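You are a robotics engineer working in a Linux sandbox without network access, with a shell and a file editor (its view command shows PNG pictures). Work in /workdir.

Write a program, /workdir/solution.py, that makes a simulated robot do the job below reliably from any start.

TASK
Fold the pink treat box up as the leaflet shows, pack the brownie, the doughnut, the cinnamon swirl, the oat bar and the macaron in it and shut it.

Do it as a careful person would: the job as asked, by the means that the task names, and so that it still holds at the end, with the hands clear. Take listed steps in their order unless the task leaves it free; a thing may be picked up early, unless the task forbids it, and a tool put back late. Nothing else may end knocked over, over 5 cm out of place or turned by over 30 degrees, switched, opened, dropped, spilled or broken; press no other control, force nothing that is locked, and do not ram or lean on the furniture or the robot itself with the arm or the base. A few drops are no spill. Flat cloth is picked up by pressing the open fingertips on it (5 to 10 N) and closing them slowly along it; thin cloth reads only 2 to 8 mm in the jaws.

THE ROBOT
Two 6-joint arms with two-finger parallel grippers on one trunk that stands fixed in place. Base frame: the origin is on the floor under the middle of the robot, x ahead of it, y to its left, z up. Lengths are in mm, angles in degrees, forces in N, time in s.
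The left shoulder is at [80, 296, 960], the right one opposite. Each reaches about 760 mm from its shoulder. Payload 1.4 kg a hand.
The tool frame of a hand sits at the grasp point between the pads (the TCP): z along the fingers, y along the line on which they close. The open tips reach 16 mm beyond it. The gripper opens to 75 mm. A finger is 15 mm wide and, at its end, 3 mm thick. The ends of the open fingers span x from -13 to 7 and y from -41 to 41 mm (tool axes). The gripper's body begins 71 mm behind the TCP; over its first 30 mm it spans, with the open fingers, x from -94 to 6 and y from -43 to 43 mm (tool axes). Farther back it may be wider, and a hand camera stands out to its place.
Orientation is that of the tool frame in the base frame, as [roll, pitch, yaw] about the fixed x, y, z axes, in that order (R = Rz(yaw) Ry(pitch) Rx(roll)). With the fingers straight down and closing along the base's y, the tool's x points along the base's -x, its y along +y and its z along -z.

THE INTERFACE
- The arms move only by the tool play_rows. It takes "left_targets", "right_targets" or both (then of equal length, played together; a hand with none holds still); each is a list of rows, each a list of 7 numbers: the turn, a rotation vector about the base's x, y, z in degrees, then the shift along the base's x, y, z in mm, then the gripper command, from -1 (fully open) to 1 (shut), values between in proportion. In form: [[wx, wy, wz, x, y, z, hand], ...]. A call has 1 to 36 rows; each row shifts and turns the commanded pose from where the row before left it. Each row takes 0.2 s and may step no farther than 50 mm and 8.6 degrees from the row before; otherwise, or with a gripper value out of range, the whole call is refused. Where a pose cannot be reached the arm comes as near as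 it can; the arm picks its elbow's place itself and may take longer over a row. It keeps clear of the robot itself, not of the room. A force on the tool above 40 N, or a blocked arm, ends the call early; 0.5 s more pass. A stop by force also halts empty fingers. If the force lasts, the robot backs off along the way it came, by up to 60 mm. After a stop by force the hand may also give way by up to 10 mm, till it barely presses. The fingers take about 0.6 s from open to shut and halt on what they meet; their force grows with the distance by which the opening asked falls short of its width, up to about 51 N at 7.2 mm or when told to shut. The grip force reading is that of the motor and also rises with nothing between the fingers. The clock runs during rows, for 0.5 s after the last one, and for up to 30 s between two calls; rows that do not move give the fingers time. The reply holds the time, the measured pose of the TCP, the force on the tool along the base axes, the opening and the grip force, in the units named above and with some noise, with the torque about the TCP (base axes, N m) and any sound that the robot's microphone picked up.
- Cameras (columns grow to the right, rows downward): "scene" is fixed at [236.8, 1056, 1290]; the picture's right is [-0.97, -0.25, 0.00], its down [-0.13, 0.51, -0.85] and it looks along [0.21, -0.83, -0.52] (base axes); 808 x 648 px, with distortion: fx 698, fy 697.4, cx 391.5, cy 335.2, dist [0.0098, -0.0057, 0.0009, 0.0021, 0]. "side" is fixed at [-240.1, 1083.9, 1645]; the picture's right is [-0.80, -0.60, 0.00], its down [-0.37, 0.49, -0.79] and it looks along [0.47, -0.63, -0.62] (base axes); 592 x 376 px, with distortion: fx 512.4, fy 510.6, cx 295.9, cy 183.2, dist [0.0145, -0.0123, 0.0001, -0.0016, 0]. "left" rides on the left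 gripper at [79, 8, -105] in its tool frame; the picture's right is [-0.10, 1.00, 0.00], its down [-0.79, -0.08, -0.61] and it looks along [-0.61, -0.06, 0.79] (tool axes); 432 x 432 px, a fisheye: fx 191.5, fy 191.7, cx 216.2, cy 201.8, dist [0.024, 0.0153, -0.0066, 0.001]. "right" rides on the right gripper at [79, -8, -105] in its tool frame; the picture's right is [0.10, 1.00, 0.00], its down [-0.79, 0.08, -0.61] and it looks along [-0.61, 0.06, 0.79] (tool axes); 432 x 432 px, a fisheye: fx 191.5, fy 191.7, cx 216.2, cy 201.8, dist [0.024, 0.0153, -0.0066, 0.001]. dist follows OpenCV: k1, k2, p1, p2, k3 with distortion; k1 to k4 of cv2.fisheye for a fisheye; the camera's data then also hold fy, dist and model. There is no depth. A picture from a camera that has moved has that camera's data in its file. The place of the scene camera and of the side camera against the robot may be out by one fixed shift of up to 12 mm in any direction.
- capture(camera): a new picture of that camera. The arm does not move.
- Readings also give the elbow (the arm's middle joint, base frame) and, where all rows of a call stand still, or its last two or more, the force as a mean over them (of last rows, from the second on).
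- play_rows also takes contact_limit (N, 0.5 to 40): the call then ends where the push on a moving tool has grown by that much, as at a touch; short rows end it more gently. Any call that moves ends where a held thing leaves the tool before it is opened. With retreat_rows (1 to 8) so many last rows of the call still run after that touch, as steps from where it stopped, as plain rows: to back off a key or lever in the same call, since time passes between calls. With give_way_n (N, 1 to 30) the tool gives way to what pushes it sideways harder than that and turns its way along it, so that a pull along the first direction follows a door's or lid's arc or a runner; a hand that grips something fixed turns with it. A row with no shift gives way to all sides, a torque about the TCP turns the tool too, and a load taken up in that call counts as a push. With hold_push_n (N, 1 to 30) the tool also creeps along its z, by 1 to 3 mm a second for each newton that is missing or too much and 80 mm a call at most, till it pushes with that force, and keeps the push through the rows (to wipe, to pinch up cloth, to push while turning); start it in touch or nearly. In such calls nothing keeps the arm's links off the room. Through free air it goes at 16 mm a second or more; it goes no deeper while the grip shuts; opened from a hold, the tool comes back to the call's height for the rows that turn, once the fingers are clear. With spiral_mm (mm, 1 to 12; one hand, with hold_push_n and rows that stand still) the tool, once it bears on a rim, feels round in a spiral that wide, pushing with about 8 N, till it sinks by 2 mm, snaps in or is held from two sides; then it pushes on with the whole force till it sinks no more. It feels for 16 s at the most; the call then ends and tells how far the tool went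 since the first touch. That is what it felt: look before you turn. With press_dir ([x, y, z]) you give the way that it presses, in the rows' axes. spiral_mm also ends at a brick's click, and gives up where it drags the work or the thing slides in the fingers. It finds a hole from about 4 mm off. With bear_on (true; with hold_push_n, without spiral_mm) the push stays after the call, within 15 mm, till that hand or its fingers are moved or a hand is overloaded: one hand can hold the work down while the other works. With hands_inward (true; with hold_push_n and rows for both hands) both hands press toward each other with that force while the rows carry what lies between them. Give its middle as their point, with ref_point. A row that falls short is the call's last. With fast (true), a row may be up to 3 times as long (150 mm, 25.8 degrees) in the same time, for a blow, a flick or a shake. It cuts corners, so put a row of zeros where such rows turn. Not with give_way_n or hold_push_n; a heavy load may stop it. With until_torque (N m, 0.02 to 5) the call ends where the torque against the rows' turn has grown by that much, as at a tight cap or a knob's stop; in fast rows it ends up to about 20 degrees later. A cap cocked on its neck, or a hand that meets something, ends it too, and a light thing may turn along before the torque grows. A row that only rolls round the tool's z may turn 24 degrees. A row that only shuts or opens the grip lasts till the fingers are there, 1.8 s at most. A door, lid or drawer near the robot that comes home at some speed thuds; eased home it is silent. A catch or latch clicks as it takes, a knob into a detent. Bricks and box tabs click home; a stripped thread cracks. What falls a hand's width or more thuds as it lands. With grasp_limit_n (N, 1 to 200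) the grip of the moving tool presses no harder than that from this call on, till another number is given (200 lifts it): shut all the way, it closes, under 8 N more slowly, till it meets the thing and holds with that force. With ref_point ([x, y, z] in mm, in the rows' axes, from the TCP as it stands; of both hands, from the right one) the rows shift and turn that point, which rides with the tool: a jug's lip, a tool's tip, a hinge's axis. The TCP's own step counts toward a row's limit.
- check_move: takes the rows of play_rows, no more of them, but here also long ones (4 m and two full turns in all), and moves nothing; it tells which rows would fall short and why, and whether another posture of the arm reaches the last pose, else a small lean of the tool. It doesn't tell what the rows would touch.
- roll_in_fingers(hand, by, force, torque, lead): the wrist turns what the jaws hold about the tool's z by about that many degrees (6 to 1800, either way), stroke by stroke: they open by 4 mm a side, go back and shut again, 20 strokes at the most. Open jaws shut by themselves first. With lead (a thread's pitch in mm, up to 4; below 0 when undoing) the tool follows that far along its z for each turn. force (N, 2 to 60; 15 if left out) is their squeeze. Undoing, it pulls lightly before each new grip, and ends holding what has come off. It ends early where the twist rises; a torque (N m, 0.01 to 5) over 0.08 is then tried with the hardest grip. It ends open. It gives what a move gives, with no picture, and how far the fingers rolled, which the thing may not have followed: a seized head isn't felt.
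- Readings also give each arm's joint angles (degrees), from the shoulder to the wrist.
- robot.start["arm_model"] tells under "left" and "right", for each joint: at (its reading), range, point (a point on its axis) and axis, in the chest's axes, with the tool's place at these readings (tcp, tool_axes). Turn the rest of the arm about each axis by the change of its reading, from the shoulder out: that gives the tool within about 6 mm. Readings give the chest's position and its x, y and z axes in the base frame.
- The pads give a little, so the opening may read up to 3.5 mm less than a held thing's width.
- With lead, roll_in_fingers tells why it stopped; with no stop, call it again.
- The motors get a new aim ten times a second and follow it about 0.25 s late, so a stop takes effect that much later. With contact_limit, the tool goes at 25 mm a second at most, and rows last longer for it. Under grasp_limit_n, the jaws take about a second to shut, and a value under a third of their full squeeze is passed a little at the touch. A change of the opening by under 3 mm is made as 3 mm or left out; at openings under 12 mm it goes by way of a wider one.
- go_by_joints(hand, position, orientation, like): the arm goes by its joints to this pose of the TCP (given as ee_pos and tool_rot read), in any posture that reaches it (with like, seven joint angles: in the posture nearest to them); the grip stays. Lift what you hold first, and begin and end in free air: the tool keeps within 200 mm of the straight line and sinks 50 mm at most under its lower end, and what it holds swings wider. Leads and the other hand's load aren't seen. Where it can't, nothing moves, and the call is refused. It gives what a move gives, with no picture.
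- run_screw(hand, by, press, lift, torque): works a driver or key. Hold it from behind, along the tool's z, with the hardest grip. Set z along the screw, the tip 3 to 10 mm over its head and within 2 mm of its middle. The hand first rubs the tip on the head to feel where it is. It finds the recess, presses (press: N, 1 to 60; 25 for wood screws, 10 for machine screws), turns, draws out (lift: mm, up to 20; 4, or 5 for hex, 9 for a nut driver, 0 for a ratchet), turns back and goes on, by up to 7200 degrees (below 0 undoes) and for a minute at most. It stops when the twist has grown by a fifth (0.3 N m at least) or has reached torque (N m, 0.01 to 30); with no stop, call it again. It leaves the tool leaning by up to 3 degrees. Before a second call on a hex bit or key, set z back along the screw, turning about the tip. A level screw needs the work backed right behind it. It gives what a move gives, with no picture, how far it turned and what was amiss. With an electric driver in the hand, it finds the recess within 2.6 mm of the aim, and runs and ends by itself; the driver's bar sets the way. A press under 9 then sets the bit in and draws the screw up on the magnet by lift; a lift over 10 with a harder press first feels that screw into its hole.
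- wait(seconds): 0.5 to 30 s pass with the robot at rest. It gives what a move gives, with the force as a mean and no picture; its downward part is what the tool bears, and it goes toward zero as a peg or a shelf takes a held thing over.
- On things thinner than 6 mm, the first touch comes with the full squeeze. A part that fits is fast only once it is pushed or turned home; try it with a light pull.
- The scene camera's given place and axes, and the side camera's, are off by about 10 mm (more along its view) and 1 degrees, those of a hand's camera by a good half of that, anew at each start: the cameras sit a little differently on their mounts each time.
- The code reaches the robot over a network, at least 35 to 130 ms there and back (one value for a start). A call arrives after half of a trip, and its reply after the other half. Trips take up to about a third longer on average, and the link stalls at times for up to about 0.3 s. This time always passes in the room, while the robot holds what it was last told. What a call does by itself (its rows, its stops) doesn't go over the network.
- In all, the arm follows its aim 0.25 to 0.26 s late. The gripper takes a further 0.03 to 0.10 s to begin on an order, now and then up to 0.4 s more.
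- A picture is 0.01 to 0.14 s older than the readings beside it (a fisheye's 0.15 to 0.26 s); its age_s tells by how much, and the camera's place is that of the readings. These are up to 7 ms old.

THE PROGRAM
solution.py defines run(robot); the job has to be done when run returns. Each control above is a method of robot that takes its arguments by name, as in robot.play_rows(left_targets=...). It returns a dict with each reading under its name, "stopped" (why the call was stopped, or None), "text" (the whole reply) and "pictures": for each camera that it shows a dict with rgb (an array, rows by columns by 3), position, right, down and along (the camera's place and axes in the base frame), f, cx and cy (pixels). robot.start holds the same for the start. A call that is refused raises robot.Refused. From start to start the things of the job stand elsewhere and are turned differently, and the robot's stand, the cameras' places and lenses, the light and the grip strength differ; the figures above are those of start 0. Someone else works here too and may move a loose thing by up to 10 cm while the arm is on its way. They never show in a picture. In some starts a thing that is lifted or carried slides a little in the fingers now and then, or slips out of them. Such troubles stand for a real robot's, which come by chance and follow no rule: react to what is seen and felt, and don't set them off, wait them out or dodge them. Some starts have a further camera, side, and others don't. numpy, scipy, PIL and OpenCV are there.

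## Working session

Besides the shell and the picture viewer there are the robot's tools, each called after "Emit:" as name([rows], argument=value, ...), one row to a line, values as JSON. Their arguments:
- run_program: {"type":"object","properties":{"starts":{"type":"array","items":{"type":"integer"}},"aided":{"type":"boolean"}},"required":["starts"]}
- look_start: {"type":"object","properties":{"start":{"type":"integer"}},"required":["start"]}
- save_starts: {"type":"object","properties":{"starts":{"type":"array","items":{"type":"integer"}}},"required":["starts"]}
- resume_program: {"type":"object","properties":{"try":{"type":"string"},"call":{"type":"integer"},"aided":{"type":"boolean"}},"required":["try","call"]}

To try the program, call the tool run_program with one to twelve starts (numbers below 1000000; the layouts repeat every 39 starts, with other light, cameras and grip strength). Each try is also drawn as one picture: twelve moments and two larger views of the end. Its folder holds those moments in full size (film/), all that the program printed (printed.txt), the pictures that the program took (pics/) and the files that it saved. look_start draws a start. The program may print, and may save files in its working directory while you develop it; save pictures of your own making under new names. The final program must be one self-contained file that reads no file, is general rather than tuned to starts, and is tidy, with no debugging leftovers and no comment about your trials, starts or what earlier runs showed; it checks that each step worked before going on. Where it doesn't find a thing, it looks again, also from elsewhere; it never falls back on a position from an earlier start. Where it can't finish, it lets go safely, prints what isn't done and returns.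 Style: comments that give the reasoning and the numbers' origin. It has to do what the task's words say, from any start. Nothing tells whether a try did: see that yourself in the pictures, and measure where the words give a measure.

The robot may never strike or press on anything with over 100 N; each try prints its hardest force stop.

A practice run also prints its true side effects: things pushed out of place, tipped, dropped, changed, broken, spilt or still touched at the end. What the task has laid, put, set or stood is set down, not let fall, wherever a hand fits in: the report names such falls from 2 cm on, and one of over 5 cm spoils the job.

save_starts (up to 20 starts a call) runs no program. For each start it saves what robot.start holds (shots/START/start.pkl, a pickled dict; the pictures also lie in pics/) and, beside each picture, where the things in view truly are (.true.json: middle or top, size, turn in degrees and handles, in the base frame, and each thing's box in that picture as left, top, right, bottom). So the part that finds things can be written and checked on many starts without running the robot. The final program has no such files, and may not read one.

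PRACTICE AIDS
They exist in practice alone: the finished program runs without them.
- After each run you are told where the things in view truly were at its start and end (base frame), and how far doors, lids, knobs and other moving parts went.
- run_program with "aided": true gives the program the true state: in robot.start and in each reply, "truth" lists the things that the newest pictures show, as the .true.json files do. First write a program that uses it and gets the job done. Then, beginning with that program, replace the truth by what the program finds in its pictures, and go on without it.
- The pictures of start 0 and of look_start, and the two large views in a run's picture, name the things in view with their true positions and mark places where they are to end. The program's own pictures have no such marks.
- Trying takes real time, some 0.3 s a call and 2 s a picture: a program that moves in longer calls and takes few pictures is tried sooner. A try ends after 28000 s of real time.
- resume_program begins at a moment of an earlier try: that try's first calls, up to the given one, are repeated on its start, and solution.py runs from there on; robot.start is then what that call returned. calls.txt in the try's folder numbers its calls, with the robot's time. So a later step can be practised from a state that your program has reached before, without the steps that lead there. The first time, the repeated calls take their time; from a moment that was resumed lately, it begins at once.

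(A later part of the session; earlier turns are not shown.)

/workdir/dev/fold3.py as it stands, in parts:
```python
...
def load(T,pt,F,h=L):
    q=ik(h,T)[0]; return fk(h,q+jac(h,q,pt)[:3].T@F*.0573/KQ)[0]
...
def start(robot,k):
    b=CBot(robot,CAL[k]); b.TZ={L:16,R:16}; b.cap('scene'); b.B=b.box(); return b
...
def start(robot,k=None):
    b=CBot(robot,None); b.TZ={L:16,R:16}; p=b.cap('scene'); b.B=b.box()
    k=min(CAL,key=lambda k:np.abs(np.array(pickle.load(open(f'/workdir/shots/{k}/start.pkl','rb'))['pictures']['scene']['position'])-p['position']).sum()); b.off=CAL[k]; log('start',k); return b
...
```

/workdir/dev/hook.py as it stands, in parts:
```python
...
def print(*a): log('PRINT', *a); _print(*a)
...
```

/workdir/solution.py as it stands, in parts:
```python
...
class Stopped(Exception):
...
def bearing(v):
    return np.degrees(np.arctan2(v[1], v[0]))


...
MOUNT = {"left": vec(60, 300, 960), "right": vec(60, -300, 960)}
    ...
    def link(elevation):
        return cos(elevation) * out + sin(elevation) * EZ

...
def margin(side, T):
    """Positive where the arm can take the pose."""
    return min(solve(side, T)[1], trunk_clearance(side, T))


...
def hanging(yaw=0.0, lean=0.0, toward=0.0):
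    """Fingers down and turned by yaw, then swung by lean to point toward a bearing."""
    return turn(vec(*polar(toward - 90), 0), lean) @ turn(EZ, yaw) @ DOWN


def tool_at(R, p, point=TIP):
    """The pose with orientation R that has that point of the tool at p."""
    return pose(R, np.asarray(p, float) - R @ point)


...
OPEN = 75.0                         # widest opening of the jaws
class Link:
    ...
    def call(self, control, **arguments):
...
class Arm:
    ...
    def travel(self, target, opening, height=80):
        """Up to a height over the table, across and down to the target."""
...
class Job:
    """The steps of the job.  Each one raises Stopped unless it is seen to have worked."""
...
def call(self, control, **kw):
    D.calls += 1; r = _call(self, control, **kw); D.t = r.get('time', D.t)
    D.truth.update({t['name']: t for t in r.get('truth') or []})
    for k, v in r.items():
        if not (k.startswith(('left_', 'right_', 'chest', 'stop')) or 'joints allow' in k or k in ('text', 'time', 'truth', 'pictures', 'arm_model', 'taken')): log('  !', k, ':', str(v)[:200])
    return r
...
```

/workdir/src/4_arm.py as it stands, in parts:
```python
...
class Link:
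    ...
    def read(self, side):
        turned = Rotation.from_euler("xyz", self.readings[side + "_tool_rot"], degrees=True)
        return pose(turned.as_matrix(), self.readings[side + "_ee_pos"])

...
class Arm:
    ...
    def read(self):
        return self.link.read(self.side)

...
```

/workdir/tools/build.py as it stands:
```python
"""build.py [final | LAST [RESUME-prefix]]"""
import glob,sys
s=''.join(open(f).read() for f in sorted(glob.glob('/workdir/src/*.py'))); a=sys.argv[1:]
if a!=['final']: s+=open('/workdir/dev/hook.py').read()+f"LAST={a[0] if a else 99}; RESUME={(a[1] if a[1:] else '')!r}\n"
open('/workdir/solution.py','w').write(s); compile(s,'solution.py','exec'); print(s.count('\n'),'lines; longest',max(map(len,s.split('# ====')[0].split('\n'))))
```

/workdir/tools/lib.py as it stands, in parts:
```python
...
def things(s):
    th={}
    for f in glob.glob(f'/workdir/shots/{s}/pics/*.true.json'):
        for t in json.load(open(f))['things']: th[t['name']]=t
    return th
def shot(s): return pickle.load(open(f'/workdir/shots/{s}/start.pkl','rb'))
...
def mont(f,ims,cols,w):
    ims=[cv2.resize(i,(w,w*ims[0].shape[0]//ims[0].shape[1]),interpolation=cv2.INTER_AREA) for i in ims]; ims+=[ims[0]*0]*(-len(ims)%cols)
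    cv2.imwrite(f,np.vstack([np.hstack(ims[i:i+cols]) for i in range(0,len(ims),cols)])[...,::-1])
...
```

View /workdir/start0/pics/000_scene.png

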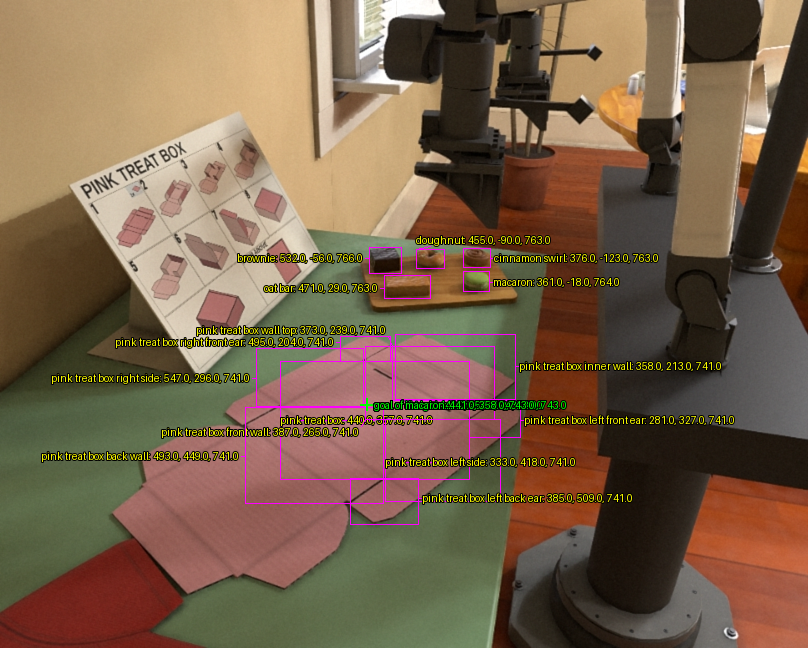

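```bash
cd /workdir && grep -l "== macaron\|== doughnut" runs/*/log.txt | tr '\n' ' '; cat > /tmp/a.py <<'E'
exec(open('/workdir/tools/lib.py').read())
for s in range(39):
    th=things(s); b=th['pink treat box']; bd=[t for n,t in th.items() if 'board' in n]
    print(s,np.round(b['centre'][:2]),round(b['yaw']),[(np.round(t['centre'][:2]),round(t['yaw'])) for t in bd],' '.join(f"{n[:3]}({th[n]['centre'][0]:.0f},{th[n]['centre'][1]:.0f},{th[n]['yaw']:.0f})" for n in ('brownie','doughnut','cinnamon swirl','oat bar','macaron') if n in th), 'side' in shot(s)['pictures'])
print([n for n in th if not n.startswith('pink')])
mont('/workdir/out/a.png',[shot(s)['pictures']['right']['rgb'] for s in range(12)],4,432)
E
python3 /tmp/a.py
```

```text
runs/067_start33/log.txt runs/075_start33/log.txt runs/077_start33/log.txt 0 [440. 357.] -30 [] bro(532,-56,117) dou(455,-90,113) cin(376,-123,153) oat(471,29,-160) mac(361,-18,113) True
1 [395. 230.] -2 [] bro(275,-77,-86) dou(359,-76,-90) cin(445,-76,-50) oat(299,-180,-3) mac(419,-179,-90) True
2 [512. 190.] 34 [(array([ 520., -134.]), -89)] bro(436,-80,-85) dou(521,-79,-89) cin(606,-77,-49) oat(461,-183,-2) mac(581,-181,-89) True
3 [379. 255.] 37 [(array([ 459., -109.]), 111)] bro(556,-131,115) dou(477,-161,111) cin(397,-192,151) oat(498,-43,-162) mac(386,-86,111) True
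4 [385. 275.] 0 [(array([440., -31.]), 81)] bro(514,-98,85) dou(430,-85,82) cin(346,-73,121) oat(506,8,168) mac(388,25,81) True
5 [437. 215.] -10 [(array([ 340., -157.]), -90)] bro(257,-102,-86) dou(342,-102,-90) cin(427,-101,-50) oat(281,-205,-3) mac(401,-204,-90) True
6 [454. 242.] 27 [(array([465., -80.]), -83)] bro(376,-36,-79) dou(459,-25,-83) cin(544,-14,-43) oat(412,-135,4) mac(531,-119,-83) True
7 [416. 268.] 38 [] bro(547,-131,101) dou(463,-143,98) cin(378,-154,137) oat(510,-32,-176) mac(391,-48,97) True
8 [469. 239.] 18 [(array([534., -69.]), -74)] bro(440,-39,-70) dou(521,-16,-74) cin(603,7,-34) oat(490,-132,13) mac(605,-99,-74) True
9 [522. 224.] -35 [(array([ 485., -134.]), -89)] bro(401,-80,-85) dou(486,-79,-89) cin(571,-78,-49) oat(426,-183,-2) mac(546,-181,-89) True
10 [435. 113.] 4 [(array([ 493., -245.]), -91)] bro(411,-189,-87) dou(496,-190,-91) cin(581,-192,-51) oat(432,-292,-4) mac(552,-295,-91) True
11 [429. 221.] -16 [(array([ 410., -124.]), -86)] bro(323,-75,-82) dou(408,-69,-86) cin(493,-62,-46) oat(354,-176,1) mac(474,-167,-86) True
12 [364. 143.] 14 [(array([ 369., -208.]), 87)] bro(449,-268,91) dou(364,-263,87) cin(279,-258,127) oat(431,-164,174) mac(312,-157,87) True
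13 [366. 211.] -17 [(array([327., -91.]), -96)] bro(250,-27,-92) dou(334,-36,-96) cin(419,-45,-56) oat(262,-132,-9) mac(382,-145,-96) True
14 [338. 264.] -8 [(array([345., -99.]), 77)] bro(413,-172,81) dou(331,-152,77) cin(248,-132,117) oat(414,-66,164) mac(298,-38,77) True
15 [401. 345.] 36 [] bro(370,-119,13) dou(357,-35,9) cin(343,49,49) oat(468,-80,96) mac(449,39,9) True
16 [436. 225.] 3 [] bro(577,-244,16) dou(559,-161,12) cin(541,-78,52) oat(673,-199,99) mac(647,-82,12) True
17 [428. 274.] -22 [] bro(621,-5,132) dou(555,-57,128) cin(487,-110,168) oat(539,62,-145) mac(445,-12,128) True
18 [505. 288.] 33 [] bro(454,19,-87) dou(539,17,-91) cin(624,15,-51) oat(475,-85,-4) mac(595,-87,-91) True
19 [461. 262.] 19 [] bro(427,-66,-65) dou(506,-36,-69) cin(585,-5,-29) oat(486,-154,18) mac(598,-110,-69) True
20 [465. 209.] -27 [(array([ 507., -131.]), -84)] bro(418,-86,-80) dou(502,-76,-84) cin(587,-67,-44) oat(453,-186,3) mac(572,-172,-84) True
21 [437. 117.] 7 [(array([ 490., -180.]), -87)] bro(404,-128,-83) dou(489,-124,-87) cin(574,-121,-47) oat(432,-230,0) mac(552,-225,-87) True
22 [447. 167.] -4 [(array([ 449., -185.]), -87)] bro(363,-135,-83) dou(447,-130,-87) cin(532,-125,-47) oat(392,-237,0) mac(511,-230,-87) True
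23 [324. 129.] -12 [(array([ 396., -181.]), -83)] bro(307,-136,-79) dou(391,-127,-83) cin(476,-117,-43) oat(342,-236,4) mac(461,-222,-83) True
24 [351. 296.] 15 [] bro(264,-6,-85) dou(348,-5,-89) cin(434,-4,-49) oat(288,-109,-2) mac(408,-107,-89) True
25 [336. 146.] 11 [(array([ 341., -180.]), -84)] bro(253,-134,-80) dou(337,-125,-84) cin(422,-116,-44) oat(287,-234,3) mac(406,-221,-84) True
26 [437. 150.] -21 [(array([ 456., -200.]), -93)] bro(376,-141,-89) dou(460,-145,-93) cin(546,-150,-53) oat(394,-245,-6) mac(514,-251,-93) True
27 [365. 169.] -7 [(array([ 327., -142.]), -97)] bro(251,-78,-93) dou(335,-88,-97) cin(420,-98,-57) oat(262,-183,-10) mac(381,-197,-97) True
28 [431. 120.] -28 [(array([ 515., -217.]), 115)] bro(613,-231,119) dou(537,-267,115) cin(460,-304,155) oat(548,-148,-158) mac(440,-199,115) True
29 [403. 165.] 7 [(array([ 457., -140.]), -94)] bro(378,-80,-90) dou(462,-85,-94) cin(547,-91,-54) oat(394,-184,-7) mac(514,-192,-94) True
30 [471. 225.] -14 [] bro(594,-189,99) dou(510,-197,95) cin(425,-204,135) oat(562,-88,-178) mac(442,-99,95) True
31 [431. 155.] 10 [(array([ 529., -182.]), -95)] bro(451,-120,-91) dou(535,-127,-95) cin(620,-135,-55) oat(465,-225,-8) mac(584,-235,-95) True
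32 [381. 223.] -14 [] bro(373,-23,-87) dou(458,-25,-91) cin(543,-27,-51) oat(394,-126,-4) mac(514,-129,-91) True
33 [400. 278.] 7 [(array([ 313., -106.]), -80)] bro(222,-67,-76) dou(305,-51,-80) cin(389,-36,-40) oat(263,-164,7) mac(381,-142,-80) True
34 [470. 197.] -5 [] bro(410,-74,-82) dou(495,-67,-86) cin(580,-61,-46) oat(441,-175,1) mac(561,-166,-86) True
35 [408. 330.] 10 [] bro(450,-68,105) dou(367,-85,101) cin(283,-101,141) oat(407,29,-172) mac(289,5,101) True
36 [472. 172.] 12 [(array([ 492., -180.]), -87)] bro(406,-130,-83) dou(491,-125,-87) cin(576,-121,-47) oat(435,-231,0) mac(554,-225,-87) True
37 [347. 326.] -4 [] bro(295,-6,-74) dou(377,12,-78) cin(461,30,-38) oat(339,-102,9) mac(456,-76,-78) True
38 [504.  83.] 2 [(array([ 431., -251.]), -101)] bro(360,-181,-97) dou(443,-197,-101) cin(527,-214,-61) oat(363,-287,-14) mac(481,-310,-101) True
['brownie', 'doughnut', 'cinnamon swirl', 'oat bar', 'macaron', 'serving board']
```

View /workdir/out/a.png

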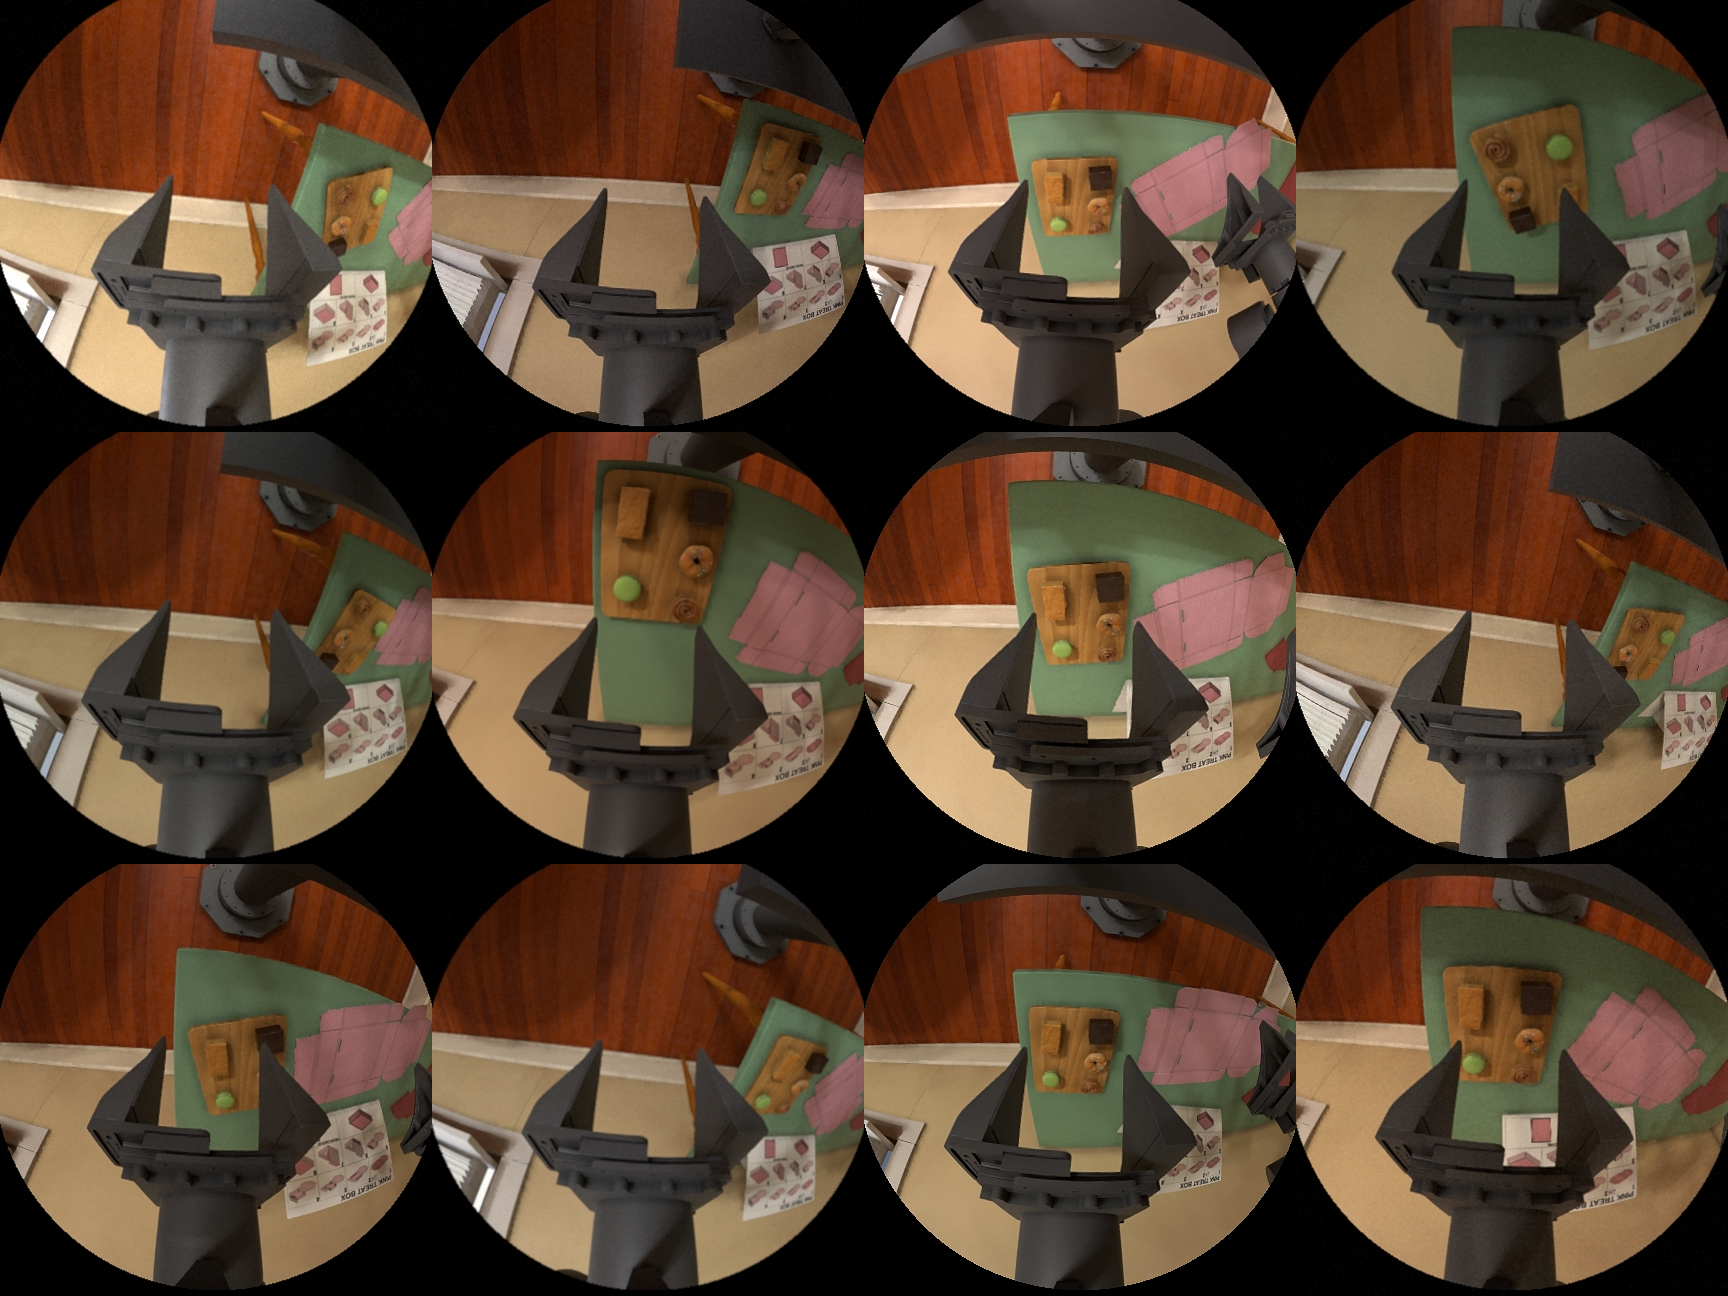

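```bash
cd /workdir && python3 tools/build.py final && cat >> solution.py <<'E'

import pickle
def run(robot):
    job=Job(robot); arm=job.right; link=job.link; th={t['name']:t for t in robot.start['truth']}; out=[]
    names=('brownie','doughnut','cinnamon swirl','oat bar','macaron')
    def snap(tag):
        r=link.call('capture',camera='right'); th.update({t['name']:t for t in r['truth']}); out.append(dict(tag=tag,pic=r['pictures']['right'],read=arm.read,gap=arm.gap))
    c=np.mean([th[n]['centre'] for n in names if n in th],0)
    az=bearing(c-MOUNT['right'])
    T=max((tool_at(hanging(az,lean,az),c,(39,0,182)) for lean in (35,30,25,20,10,0,45)),key=lambda T:min(5,margin('right',T)))
    arm.travel(T,OPEN); snap('survey')
    for n in names:
        p=np.array(th[n]['centre']); az=bearing(p-MOUNT['right'])
        T=max((tool_at(hanging(az,lean,az),p+(0,0,65),(-3,0,6)) for lean in (22,30,38,46,12,0)),key=lambda T:min(5,margin('right',T)))
        try: arm.travel(T,70,60)
        except Stopped as e: print(e)
        snap(n)
    pickle.dump((th,out),open('treats.pkl','wb'))
E
```

```text
1431 lines; longest 102
```

Emit:
run_program(starts=[0,5,16,28,33,15], aided=true)

```text
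start 0: the program ran to its end; ended at 24 s after 12 calls; force stops 0; side effects: none; picture: runs/092_start0/film.png
truly, at the start (base frame, mm): pink treat box middle [440.0, 357.0, 741.0], turned -30.0 degrees; brownie middle [532.0, -56.0, 766.0], turned 117.0 degrees; pink treat box inside top [441.0, 358.0, 743.0], turned -30.0 degrees; doughnut middle [455.0, -90.0, 763.0], turned 113.0 degrees; cinnamon swirl middle [376.0, -123.0, 763.0], turned 153.0 degrees; oat bar middle [471.0, 29.0, 763.0], turned -160.0 degrees; macaron middle [361.0, -18.0, 764.0], turned 113.0 degrees; pink treat box inner wall middle [358.0, 213.0, 741.0], turned to -0.0 degrees (shut 90.0, open 0.0); pink treat box wall top middle [373.0, 239.0, 741.0], turned to -0.0 degrees (shut 90.0, open 0.0); pink treat box front wall middle [387.0, 265.0, 741.0], turned to -0.0 degrees (shut 90.0, open 0.0); pink treat box left front ear middle [281.0, 327.0, 741.0], turned to -0.0 degrees (shut 90.0, open 0.0); pink treat box right front ear middle [495.0, 204.0, 741.0], turned to -0.0 degrees (shut 90.0, open 0.0); pink treat box left side middle [333.0, 418.0, 741.0], turned to 0.0 degrees (shut 90.0, open 0.0); pink treat box right side middle [547.0, 296.0, 741.0], turned to 0.0 degrees (shut 90.0, open 0.0); pink treat box back wall middle [493.0, 449.0, 741.0], turned to -0.0 degrees (shut 90.0, open 0.0); pink treat box left back ear middle [385.0, 509.0, 741.0], turned to 0.0 degrees (shut 90.0, open 0.0)
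truly, at the end (base frame, mm): pink treat box middle [440.0, 357.0, 741.0], turned -30.0 degrees; brownie middle [532.0, -56.0, 766.0], turned 117.0 degrees; pink treat box inside top [441.0, 358.0, 743.0], turned -30.0 degrees; doughnut middle [455.0, -90.0, 763.0], turned 113.0 degrees; cinnamon swirl middle [376.0, -123.0, 763.0], turned 153.0 degrees; oat bar middle [471.0, 29.0, 763.0], turned -160.0 degrees; macaron middle [361.0, -18.0, 764.0], turned 113.0 degrees; serving board middle [435.0, -38.0, 746.0], turned 113.0 degrees; pink treat box inner wall middle [358.0, 213.0, 741.0], turned to -0.0 degrees (shut 90.0, open 0.0); pink treat box wall top middle [373.0, 239.0, 741.0], turned to -0.0 degrees (shut 90.0, open 0.0); pink treat box front wall middle [387.0, 265.0, 741.0], turned to -0.0 degrees (shut 90.0, open 0.0); pink treat box left front ear middle [281.0, 327.0, 741.0], turned to -0.0 degrees (shut 90.0, open 0.0); pink treat box right front ear middle [495.0, 204.0, 741.0], turned to -0.0 degrees (shut 90.0, open 0.0); pink treat box left side middle [333.0, 418.0, 741.0], turned to 0.0 degrees (shut 90.0, open 0.0); pink treat box right side middle [547.0, 296.0, 741.0], turned to 0.0 degrees (shut 90.0, open 0.0); pink treat box back wall middle [493.0, 449.0, 741.0], turned to -0.0 degrees (shut 90.0, open 0.0)
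truly, parts that move: pink treat box inner wall turns from 90 (shut) to 0 (open) degrees: -0 at the start, -0 to -0 on the way, -0 at the end; pink treat box wall top turns from 90 (shut) to 0 (open) degrees: -0 at the start, -0 to -0 on the way, -0 at the end; pink treat box front wall turns from 90 (shut) to 0 (open) degrees: -0 at the start, -0 to -0 on the way, -0 at the end; pink treat box left front ear turns from 90 (shut) to 0 (open) degrees: -0 at the start, -0 to -0 on the way, -0 at the end; pink treat box right front ear turns from 90 (shut) to 0 (open) degrees: -0 at the start, -0 to -0 on the way, -0 at the end; pink treat box left side turns from 90 (shut) to 0 (open) degrees: 0 at the start, 0 to 0 on the way, 0 at the end; pink treat box right side turns from 90 (shut) to 0 (open) degrees: 0 at the start, 0 to 0 on the way, 0 at the end; pink treat box back wall turns from 90 (shut) to 0 (open) degrees: -0 at the start, -0 to -0 on the way, -0 at the end

start 5: the program ran to its end; ended at 20 s after 12 calls; force stops 0; side effects: none; picture: runs/092_start5/film.png
truly, at the start (base frame, mm): pink treat box middle [437.0, 215.0, 741.0], turned -10.0 degrees; brownie middle [257.0, -102.0, 766.0], turned -86.0 degrees; pink treat box inside top [437.0, 217.0, 743.0], turned -10.0 degrees; doughnut middle [342.0, -102.0, 763.0], turned -90.0 degrees; cinnamon swirl middle [427.0, -101.0, 763.0], turned -50.0 degrees; oat bar middle [281.0, -205.0, 763.0], turned -3.0 degrees; macaron middle [401.0, -204.0, 764.0], turned -90.0 degrees; serving board middle [340.0, -157.0, 746.0], turned -90.0 degrees; pink treat box left front ear middle [297.0, 133.0, 741.0], turned to -0.0 degrees (shut 90.0, open 0.0); pink treat box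 left side middle [315.0, 236.0, 741.0], turned to 0.0 degrees (shut 90.0, open 0.0); pink treat box front wall middle [418.0, 111.0, 741.0], turned to -0.0 degrees (shut 90.0, open 0.0); pink treat box wall top middle [413.0, 82.0, 741.0], turned to -0.0 degrees (shut 90.0, open 0.0); pink treat box inner wall middle [408.0, 53.0, 741.0], turned to -0.0 degrees (shut 90.0, open 0.0); pink treat box left back ear middle [333.0, 340.0, 741.0], turned to 0.0 degrees (shut 90.0, open 0.0); pink treat box right front ear middle [540.0, 91.0, 741.0], turned to -0.0 degrees (shut 90.0, open 0.0); pink treat box back wall middle [455.0, 320.0, 741.0], turned to -0.0 degrees (shut 90.0, open 0.0)
truly, at the end (base frame, mm): pink treat box middle [437.0, 215.0, 741.0], turned -10.0 degrees; brownie middle [257.0, -102.0, 766.0], turned -86.0 degrees; pink treat box inside top [437.0, 217.0, 743.0], turned -10.0 degrees; doughnut middle [342.0, -102.0, 763.0], turned -90.0 degrees; cinnamon swirl middle [427.0, -101.0, 763.0], turned -50.0 degrees; oat bar middle [281.0, -205.0, 763.0], turned -3.0 degrees; macaron middle [401.0, -204.0, 764.0], turned -90.0 degrees; serving board middle [340.0, -157.0, 746.0], turned -90.0 degrees; pink treat box left front ear middle [297.0, 133.0, 741.0], turned to -0.0 degrees (shut 90.0, open 0.0); pink treat box left side middle [315.0, 236.0, 741.0], turned to 0.0 degrees (shut 90.0, open 0.0); pink treat box front wall middle [418.0, 111.0, 741.0], turned to -0.0 degrees (shut 90.0, open 0.0); pink treat box wall top middle [413.0, 82.0, 741.0], turned to -0.0 degrees (shut 90.0, open 0.0); pink treat box inner wall middle [408.0, 53.0, 741.0], turned to -0.0 degrees (shut 90.0, open 0.0); pink treat box left back ear middle [333.0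, 340.0, 741.0], turned to 0.0 degrees (shut 90.0, open 0.0); pink treat box right front ear middle [540.0, 91.0, 741.0], turned to -0.0 degrees (shut 90.0, open 0.0); pink treat box back wall middle [455.0, 320.0, 741.0], turned to -0.0 degrees (shut 90.0, open 0.0)
truly, parts that move: pink treat box left front ear turns from 90 (shut) to 0 (open) degrees: -0 at the start, -0 to -0 on the way, -0 at the end; pink treat box left side turns from 90 (shut) to 0 (open) degrees: 0 at the start, 0 to 0 on the way, 0 at the end; pink treat box front wall turns from 90 (shut) to 0 (open) degrees: -0 at the start, -0 to -0 on the way, -0 at the end; pink treat box wall top turns from 90 (shut) to 0 (open) degrees: -0 at the start, -0 to -0 on the way, -0 at the end; pink treat box inner wall turns from 90 (shut) to 0 (open) degrees: -0 at the start, -0 to -0 on the way, -0 at the end; pink treat box left back ear turns from 90 (shut) to 0 (open) degrees: 0 at the start, 0 to 0 on the way, 0 at the end; pink treat box right front ear turns from 90 (shut) to 0 (open) degrees: -0 at the start, -0 to -0 on the way, -0 at the end; pink treat box back wall turns from 90 (shut) to 0 (open) degrees: -0 at the start, -0 to -0 on the way, -0 at the end

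start 16: the program ran to its end; ended at 21 s after 12 calls; force stops 0; side effects: none; picture: runs/092_start16/film.png
truly, at the start (base frame, mm): pink treat box middle [436.0, 225.0, 741.0], turned 3.0 degrees; brownie middle [577.0, -244.0, 766.0], turned 16.0 degrees; pink treat box inside top [436.0, 226.0, 743.0], turned 3.0 degrees; doughnut middle [559.0, -161.0, 763.0], turned 12.0 degrees; cinnamon swirl middle [541.0, -78.0, 763.0], turned 52.0 degrees; oat bar middle [673.0, -199.0, 763.0], turned 99.0 degrees; macaron middle [647.0, -82.0, 764.0], turned 12.0 degrees; pink treat box left front ear middle [319.0, 113.0, 741.0], turned to -0.0 degrees (shut 90.0, open 0.0); pink treat box left side middle [313.0, 218.0, 741.0], turned to -0.0 degrees (shut 90.0, open 0.0); pink treat box front wall middle [442.0, 119.0, 741.0], turned to -0.0 degrees (shut 90.0, open 0.0); pink treat box wall top middle [443.0, 89.0, 741.0], turned to -0.0 degrees (shut 90.0, open 0.0); pink treat box inner wall middle [445.0, 60.0, 741.0], turned to -0.0 degrees (shut 90.0, open 0.0); pink treat box left back ear middle [308.0, 323.0, 741.0], turned to 0.0 degrees (shut 90.0, open 0.0); pink treat box back wall middle [431.0, 330.0, 741.0], turned to -0.0 degrees (shut 90.0, open 0.0); pink treat box right front ear middle [565.0, 126.0, 741.0], turned to -0.0 degrees (shut 90.0, open 0.0); pink treat box right side middle [559.0, 231.0, 741.0], turned to 0.0 degrees (shut 90.0, open 0.0)
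truly, at the end (base frame, mm): pink treat box middle [436.0, 225.0, 741.0], turned 3.0 degrees; brownie middle [577.0, -244.0, 766.0], turned 16.0 degrees; pink treat box inside top [436.0, 226.0, 743.0], turned 3.0 degrees; doughnut middle [559.0, -161.0, 763.0], turned 12.0 degrees; cinnamon swirl middle [541.0, -78.0, 763.0], turned 52.0 degrees; oat bar middle [673.0, -199.0, 763.0], turned 99.0 degrees; macaron middle [647.0, -82.0, 764.0], turned 12.0 degrees; serving board middle [613.0, -151.0, 746.0], turned 12.0 degrees; pink treat box left front ear middle [319.0, 113.0, 741.0], turned to -0.0 degrees (shut 90.0, open 0.0); pink treat box left side middle [313.0, 218.0, 741.0], turned to -0.0 degrees (shut 90.0, open 0.0); pink treat box right front ear middle [565.0, 126.0, 741.0], turned to -0.0 degrees (shut 90.0, open 0.0); pink treat box front wall middle [442.0, 119.0, 741.0], turned to -0.0 degrees (shut 90.0, open 0.0); pink treat box wall top middle [443.0, 89.0, 741.0], turned to -0.0 degrees (shut 90.0, open 0.0); pink treat box inner wall middle [445.0, 60.0, 741.0], turned to -0.0 degrees (shut 90.0, open 0.0); pink treat box left back ear middle [308.0, 323.0, 741.0], turned to 0.0 degrees (shut 90.0, open 0.0); box leaflet middle [863.0, 132.0, 873.0], turned -89.0 degrees
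truly, parts that move: pink treat box left front ear turns from 90 (shut) to 0 (open) degrees: -0 at the start, -0 to -0 on the way, -0 at the end; pink treat box left side turns from 90 (shut) to 0 (open) degrees: -0 at the start, -0 to -0 on the way, -0 at the end; pink treat box front wall turns from 90 (shut) to 0 (open) degrees: -0 at the start, -0 to -0 on the way, -0 at the end; pink treat box wall top turns from 90 (shut) to 0 (open) degrees: -0 at the start, -0 to -0 on the way, -0 at the end; pink treat box inner wall turns from 90 (shut) to 0 (open) degrees: -0 at the start, -0 to -0 on the way, -0 at the end; pink treat box left back ear turns from 90 (shut) to 0 (open) degrees: 0 at the start, 0 to 0 on the way, 0 at the end; pink treat box back wall turns from 90 (shut) to 0 (open) degrees: -0 at the start, -0 to -0 on the way, -0 at the end; pink treat box right front ear turns from 90 (shut) to 0 (open) degrees: -0 at the start, -0 to -0 on the way, -0 at the end

start 28: the program ran to its end; ended at 21 s after 12 calls; force stops 0; side effects: none; picture: runs/092_start28/film.png
truly, at the start (base frame, mm): pink treat box middle [431.0, 120.0, 741.0], turned -28.0 degrees; brownie middle [613.0, -231.0, 766.0], turned 119.0 degrees; pink treat box inside top [432.0, 121.0, 743.0], turned -28.0 degrees; doughnut middle [537.0, -267.0, 763.0], turned 115.0 degrees; cinnamon swirl middle [460.0, -304.0, 763.0], turned 155.0 degrees; oat bar middle [548.0, -148.0, 763.0], turned -158.0 degrees; macaron middle [440.0, -199.0, 764.0], turned 115.0 degrees; pink treat box left front ear middle [273.0, 85.0, 741.0], turned to -0.0 degrees (shut 90.0, open 0.0); pink treat box front wall middle [381.0, 26.0, 741.0], turned to -0.0 degrees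 (shut 90.0, open 0.0); pink treat box left side middle [322.0, 178.0, 741.0], turned to 0.0 degrees (shut 90.0, open 0.0); pink treat box wall top middle [367.0, 0.0, 741.0], turned to -0.0 degrees (shut 90.0, open 0.0); pink treat box inner wall middle [353.0, -26.0, 741.0], turned to -0.0 degrees (shut 90.0, open 0.0); serving board middle [515.0, -217.0, 746.0], turned 115.0 degrees; pink treat box left back ear middle [372.0, 270.0, 741.0], turned to 0.0 degrees (shut 90.0, open 0.0); pink treat box back wall middle [481.0, 213.0, 741.0], turned to -0.0 degrees (shut 90.0, open 0.0); pink treat box right front ear middle [490.0, -31.0, 741.0], turned to -0.0 degrees (shut 90.0, open 0.0)
truly, at the end (base frame, mm): pink treat box middle [431.0, 120.0, 741.0], turned -28.0 degrees; brownie middle [613.0, -231.0, 766.0], turned 119.0 degrees; pink treat box inside top [432.0, 121.0, 743.0], turned -28.0 degrees; doughnut middle [537.0, -267.0, 763.0], turned 115.0 degrees; cinnamon swirl middle [460.0, -304.0, 763.0], turned 155.0 degrees; oat bar middle [520.0, -190.0, 763.0], turned -155.0 degrees; macaron middle [440.0, -199.0, 764.0], turned 115.0 degrees; serving board middle [515.0, -217.0, 746.0], turned 115.0 degrees; pink treat box right front ear middle [490.0, -31.0, 741.0], turned to -0.0 degrees (shut 90.0, open 0.0); pink treat box inner wall middle [353.0, -26.0, 741.0], turned to -0.0 degrees (shut 90.0, open 0.0); pink treat box left front ear middle [273.0, 85.0, 741.0], turned to -0.0 degrees (shut 90.0, open 0.0); pink treat box front wall middle [381.0, 26.0, 741.0], turned to -0.0 degrees (shut 90.0, open 0.0); pink treat box left side middle [322.0, 178.0, 741.0], turned to 0.0 degrees (shut 90.0, open 0.0); pink treat box wall top middle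 [367.0, 0.0, 741.0], turned to -0.0 degrees (shut 90.0, open 0.0); pink treat box left back ear middle [372.0, 270.0, 741.0], turned to 0.0 degrees (shut 90.0, open 0.0); pink treat box back wall middle [481.0, 213.0, 741.0], turned to -0.0 degrees (shut 90.0, open 0.0)
truly, parts that move: pink treat box left front ear turns from 90 (shut) to 0 (open) degrees: -0 at the start, -0 to -0 on the way, -0 at the end; pink treat box front wall turns from 90 (shut) to 0 (open) degrees: -0 at the start, -0 to -0 on the way, -0 at the end; pink treat box left side turns from 90 (shut) to 0 (open) degrees: 0 at the start, 0 to 0 on the way, 0 at the end; pink treat box wall top turns from 90 (shut) to 0 (open) degrees: -0 at the start, -0 to -0 on the way, -0 at the end; pink treat box inner wall turns from 90 (shut) to 0 (open) degrees: -0 at the start, -0 to -0 on the way, -0 at the end; pink treat box left back ear turns from 90 (shut) to 0 (open) degrees: 0 at the start, 0 to 0 on the way, 0 at the end; pink treat box back wall turns from 90 (shut) to 0 (open) degrees: -0 at the start, -0 to -0 on the way, -0 at the end; pink treat box right front ear turns from 90 (shut) to 0 (open) degrees: -0 at the start, -0 to -0 on the way, -0 at the end

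start 33: the program ran to its end; ended at 14 s after 12 calls; force stops 0; side effects: none; picture: runs/092_start33/film.png
truly, at the start (base frame, mm): pink treat box middle [400.0, 278.0, 741.0], turned 7.0 degrees; brownie middle [222.0, -67.0, 766.0], turned -76.0 degrees; pink treat box inside top [400.0, 280.0, 743.0], turned 7.0 degrees; doughnut middle [305.0, -51.0, 763.0], turned -80.0 degrees; cinnamon swirl middle [389.0, -36.0, 763.0], turned -40.0 degrees; oat bar middle [263.0, -164.0, 763.0], turned 7.0 degrees; macaron middle [381.0, -142.0, 764.0], turned -80.0 degrees; pink treat box left front ear middle [292.0, 158.0, 741.0], turned to -0.0 degrees (shut 90.0, open 0.0); pink treat box wall top middle [418.0, 143.0, 741.0], turned to -0.0 degrees (shut 90.0, open 0.0); pink treat box front wall middle [414.0, 173.0, 741.0], turned to -0.0 degrees (shut 90.0, open 0.0); pink treat box inner wall middle [421.0, 114.0, 741.0], turned to -0.0 degrees (shut 90.0, open 0.0); pink treat box left side middle [278.0, 262.0, 741.0], turned to 0.0 degrees (shut 90.0, open 0.0); serving board middle [313.0, -106.0, 746.0], turned -80.0 degrees; pink treat box right front ear middle [536.0, 189.0, 741.0], turned to -0.0 degrees (shut 90.0, open 0.0); pink treat box left back ear middle [265.0, 366.0, 741.0], turned to 0.0 degrees (shut 90.0, open 0.0); pink treat box back wall middle [387.0, 383.0, 741.0], turned to -0.0 degrees (shut 90.0, open 0.0)
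truly, at the end (base frame, mm): pink treat box middle [400.0, 278.0, 741.0], turned 7.0 degrees; brownie middle [222.0, -67.0, 766.0], turned -76.0 degrees; pink treat box inside top [400.0, 280.0, 743.0], turned 7.0 degrees; doughnut middle [305.0, -51.0, 763.0], turned -80.0 degrees; cinnamon swirl middle [389.0, -36.0, 763.0], turned -40.0 degrees; oat bar middle [263.0, -164.0, 763.0], turned 7.0 degrees; macaron middle [381.0, -142.0, 764.0], turned -80.0 degrees; serving board middle [313.0, -106.0, 746.0], turned -80.0 degrees; pink treat box left front ear middle [292.0, 158.0, 741.0], turned to -0.0 degrees (shut 90.0, open 0.0); pink treat box wall top middle [418.0, 143.0, 741.0], turned to -0.0 degrees (shut 90.0, open 0.0); pink treat box front wall middle [414.0, 173.0, 741.0], turned to -0.0 degrees (shut 90.0, open 0.0); pink treat box inner wall middle [421.0, 114.0, 741.0], turned to -0.0 degrees (shut 90.0, open 0.0); pink treat box left side middle [278.0, 262.0, 741.0], turned to 0.0 degrees (shut 90.0, open 0.0); pink treat box right front ear middle [536.0, 189.0, 741.0], turned to -0.0 degrees (shut 90.0, open 0.0); pink treat box left back ear middle [265.0, 366.0, 741.0], turned to 0.0 degrees (shut 90.0, open 0.0); pink treat box back wall middle [387.0, 383.0, 741.0], turned to -0.0 degrees (shut 90.0, open 0.0)
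truly, parts that move: pink treat box left front ear turns from 90 (shut) to 0 (open) degrees: -0 at the start, -0 to -0 on the way, -0 at the end; pink treat box wall top turns from 90 (shut) to 0 (open) degrees: -0 at the start, -0 to -0 on the way, -0 at the end; pink treat box front wall turns from 90 (shut) to 0 (open) degrees: -0 at the start, -0 to -0 on the way, -0 at the end; pink treat box inner wall turns from 90 (shut) to 0 (open) degrees: -0 at the start, -0 to -0 on the way, -0 at the end; pink treat box left side turns from 90 (shut) to 0 (open) degrees: 0 at the start, 0 to 0 on the way, 0 at the end; pink treat box right front ear turns from 90 (shut) to 0 (open) degrees: -0 at the start, -0 to -0 on the way, -0 at the end; pink treat box left back ear turns from 90 (shut) to 0 (open) degrees: 0 at the start, 0 to 0 on the way, 0 at the end; pink treat box back wall turns from 90 (shut) to 0 (open) degrees: -0 at the start, -0 to -0 on the way, -0 at the end
right arm: row 3 (row 3: the arm would meet the other arm; short by 29.0 mm and 3.0 degrees)
right arm: row 2 (row 2: the arm would meet the other arm; short by 26.0 mm and 2.0 degrees)

start 15: the program ran to its end; ended at 24 s after 12 calls; force stops 0; side effects: none; picture: runs/092_start15/film.png
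truly, at the start (base frame, mm): pink treat box middle [401.0, 345.0, 741.0], turned 36.0 degrees; brownie middle [370.0, -119.0, 766.0], turned 13.0 degrees; pink treat box inside top [400.0, 346.0, 743.0], turned 36.0 degrees; doughnut middle [357.0, -35.0, 763.0], turned 9.0 degrees; cinnamon swirl middle [343.0, 49.0, 763.0], turned 49.0 degrees; oat bar middle [468.0, -80.0, 763.0], turned 96.0 degrees; macaron middle [449.0, 39.0, 764.0], turned 9.0 degrees; pink treat box left side middle [302.0, 272.0, 741.0], turned to 0.0 degrees (shut 90.0, open 0.0); pink treat box left back ear middle [240.0, 356.0, 741.0], turned to 0.0 degrees (shut 90.0, open 0.0); pink treat box left front ear middle [364.0, 187.0, 741.0], turned to -0.0 degrees (shut 90.0, open 0.0); pink treat box back wall middle [338.0, 430.0, 741.0], turned to -0.0 degrees (shut 90.0, open 0.0); pink treat box front wall middle [464.0, 260.0, 741.0], turned to -0.0 degrees (shut 90.0, open 0.0); pink treat box left lid wing middle [186.0, 447.0, 741.0], turned to 0.0 degrees (shut 90.0, open 0.0); pink treat box wall top middle [482.0, 235.0, 741.0], turned to -0.0 degrees (shut 90.0, open 0.0); pink treat box inner wall middle [499.0, 212.0, 741.0], turned to -0.0 degrees (shut 90.0, open 0.0); pink treat box lid middle [279.0, 511.0, 741.0], turned to -0.0 degrees (shut 90.0, open 0.0)
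truly, at the end (base frame, mm): pink treat box middle [401.0, 345.0, 741.0], turned 36.0 degrees; brownie middle [370.0, -119.0, 766.0], turned 13.0 degrees; pink treat box inside top [400.0, 346.0, 743.0], turned 36.0 degrees; doughnut middle [357.0, -35.0, 763.0], turned 9.0 degrees; cinnamon swirl middle [343.0, 49.0, 763.0], turned 49.0 degrees; oat bar middle [468.0, -80.0, 763.0], turned 96.0 degrees; macaron middle [449.0, 39.0, 764.0], turned 9.0 degrees; serving board middle [411.0, -28.0, 746.0], turned 9.0 degrees; pink treat box left front ear middle [364.0, 187.0, 741.0], turned to -0.0 degrees (shut 90.0, open 0.0); pink treat box inner wall middle [499.0, 212.0, 741.0], turned to -0.0 degrees (shut 90.0, open 0.0); pink treat box wall top middle [482.0, 235.0, 741.0], turned to -0.0 degrees (shut 90.0, open 0.0); pink treat box front wall middle [464.0, 260.0, 741.0], turned to -0.0 degrees (shut 90.0, open 0.0); pink treat box left side middle [302.0, 272.0, 741.0], turned to 0.0 degrees (shut 90.0, open 0.0); pink treat box left back ear middle [240.0, 356.0, 741.0], turned to 0.0 degrees (shut 90.0, open 0.0); pink treat box back wall middle [338.0, 430.0, 741.0], turned to -0.0 degrees (shut 90.0, open 0.0); pink treat box left lid wing middle [186.0, 447.0, 741.0], turned to 0.0 degrees (shut 90.0, open 0.0)
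truly, parts that move: pink treat box left side turns from 90 (shut) to 0 (open) degrees: 0 at the start, 0 to 0 on the way, 0 at the end; pink treat box left back ear turns from 90 (shut) to 0 (open) degrees: 0 at the start, 0 to 0 on the way, 0 at the end; pink treat box left front ear turns from 90 (shut) to 0 (open) degrees: -0 at the start, -0 to -0 on the way, -0 at the end; pink treat box back wall turns from 90 (shut) to 0 (open) degrees: -0 at the start, -0 to -0 on the way, -0 at the end; pink treat box front wall turns from 90 (shut) to 0 (open) degrees: -0 at the start, -0 to -0 on the way, -0 at the end; pink treat box left lid wing turns from 90 (shut) to 0 (open) degrees: 0 at the start, 0 to 0 on the way, 0 at the end; pink treat box wall top turns from 90 (shut) to 0 (open) degrees: -0 at the start, -0 to -0 on the way, -0 at the end; pink treat box inner wall turns from 90 (shut) to 0 (open) degrees: -0 at the start, -0 to -0 on the way, -0 at the end
```

```bash
cd /workdir && cat > /tmp/a.py <<'E'
exec(open('/workdir/tools/lib.py').read())
ims=[]
for s in (0,16,28):
    th,out=pickle.load(open(f'runs/092_start{s}/treats.pkl','rb')); ims+=[out[i]['pic']['rgb'] for i in (0,2,3,4)]
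mont('/workdir/out/a.png',ims,4,432)
E
python3 /tmp/a.py; ls runs/077_start33 runs/077_start33/pics | tr '\n' ' '
```

```text
runs/077_start33: calls.txt film film.png hist.pkl log.txt pics pics.pkl printed.txt solution.py  runs/077_start33/pics: 240_scene.json 240_scene.png 241_scene.json 241_scene.png 243_left.json 243_left.png 245_left.json 245_left.png 250_left.json 250_left.png 258_left.json 258_left.png 265_left.json 265_left.png 275_left.json 275_left.png 283_left.json 283_left.png 290_left.json 290_left.png 300_scene.json 300_scene.png 301_left.json 301_left.png 303_left.json 303_left.png 310_scene.json 310_scene.png 313_left.json 313_left.png 318_left.json 318_left.png 326_left.json 326_left.png 333_left.json 333_left.png 343_scene.json 343_scene.png 344_left.json 344_left.png 346_left.json 346_left.png 353_scene.json 353_scene.png 356_left.json 356_left.png 361_left.json 361_left.png 366_scene.json 366_scene.png 369_scene.json 369_scene.png 371_scene.json 371_scene.png 374_right.json 374_right.png 378_right.json 378_right.png 380_right.json 380_right.png 383_right.json 383_right.png 384_scene.json 384_scene.png 386_right.json 386_right.png 390_right.json 390_right.png 392_right.json 392_right.png 395_right.json 395_right.png 396_scene.json 396_scene.png 399_right.json 399_right.png 403_right.json 403_right.png 405_right.json 405_right.png 408_right.json 408_right.png 409_scene.json 409_scene.png 412_left.json 412_left.png 416_left.json 416_left.png 419_left.json 419_left.png 422_left.json 422_left.png 423_scene.json 423_scene.png 425_left.json 425_left.png 429_left.json 429_left.png 431_left.json 431_left.png 434_left.json 434_left.png 435_scene.json 435_scene.png 
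```

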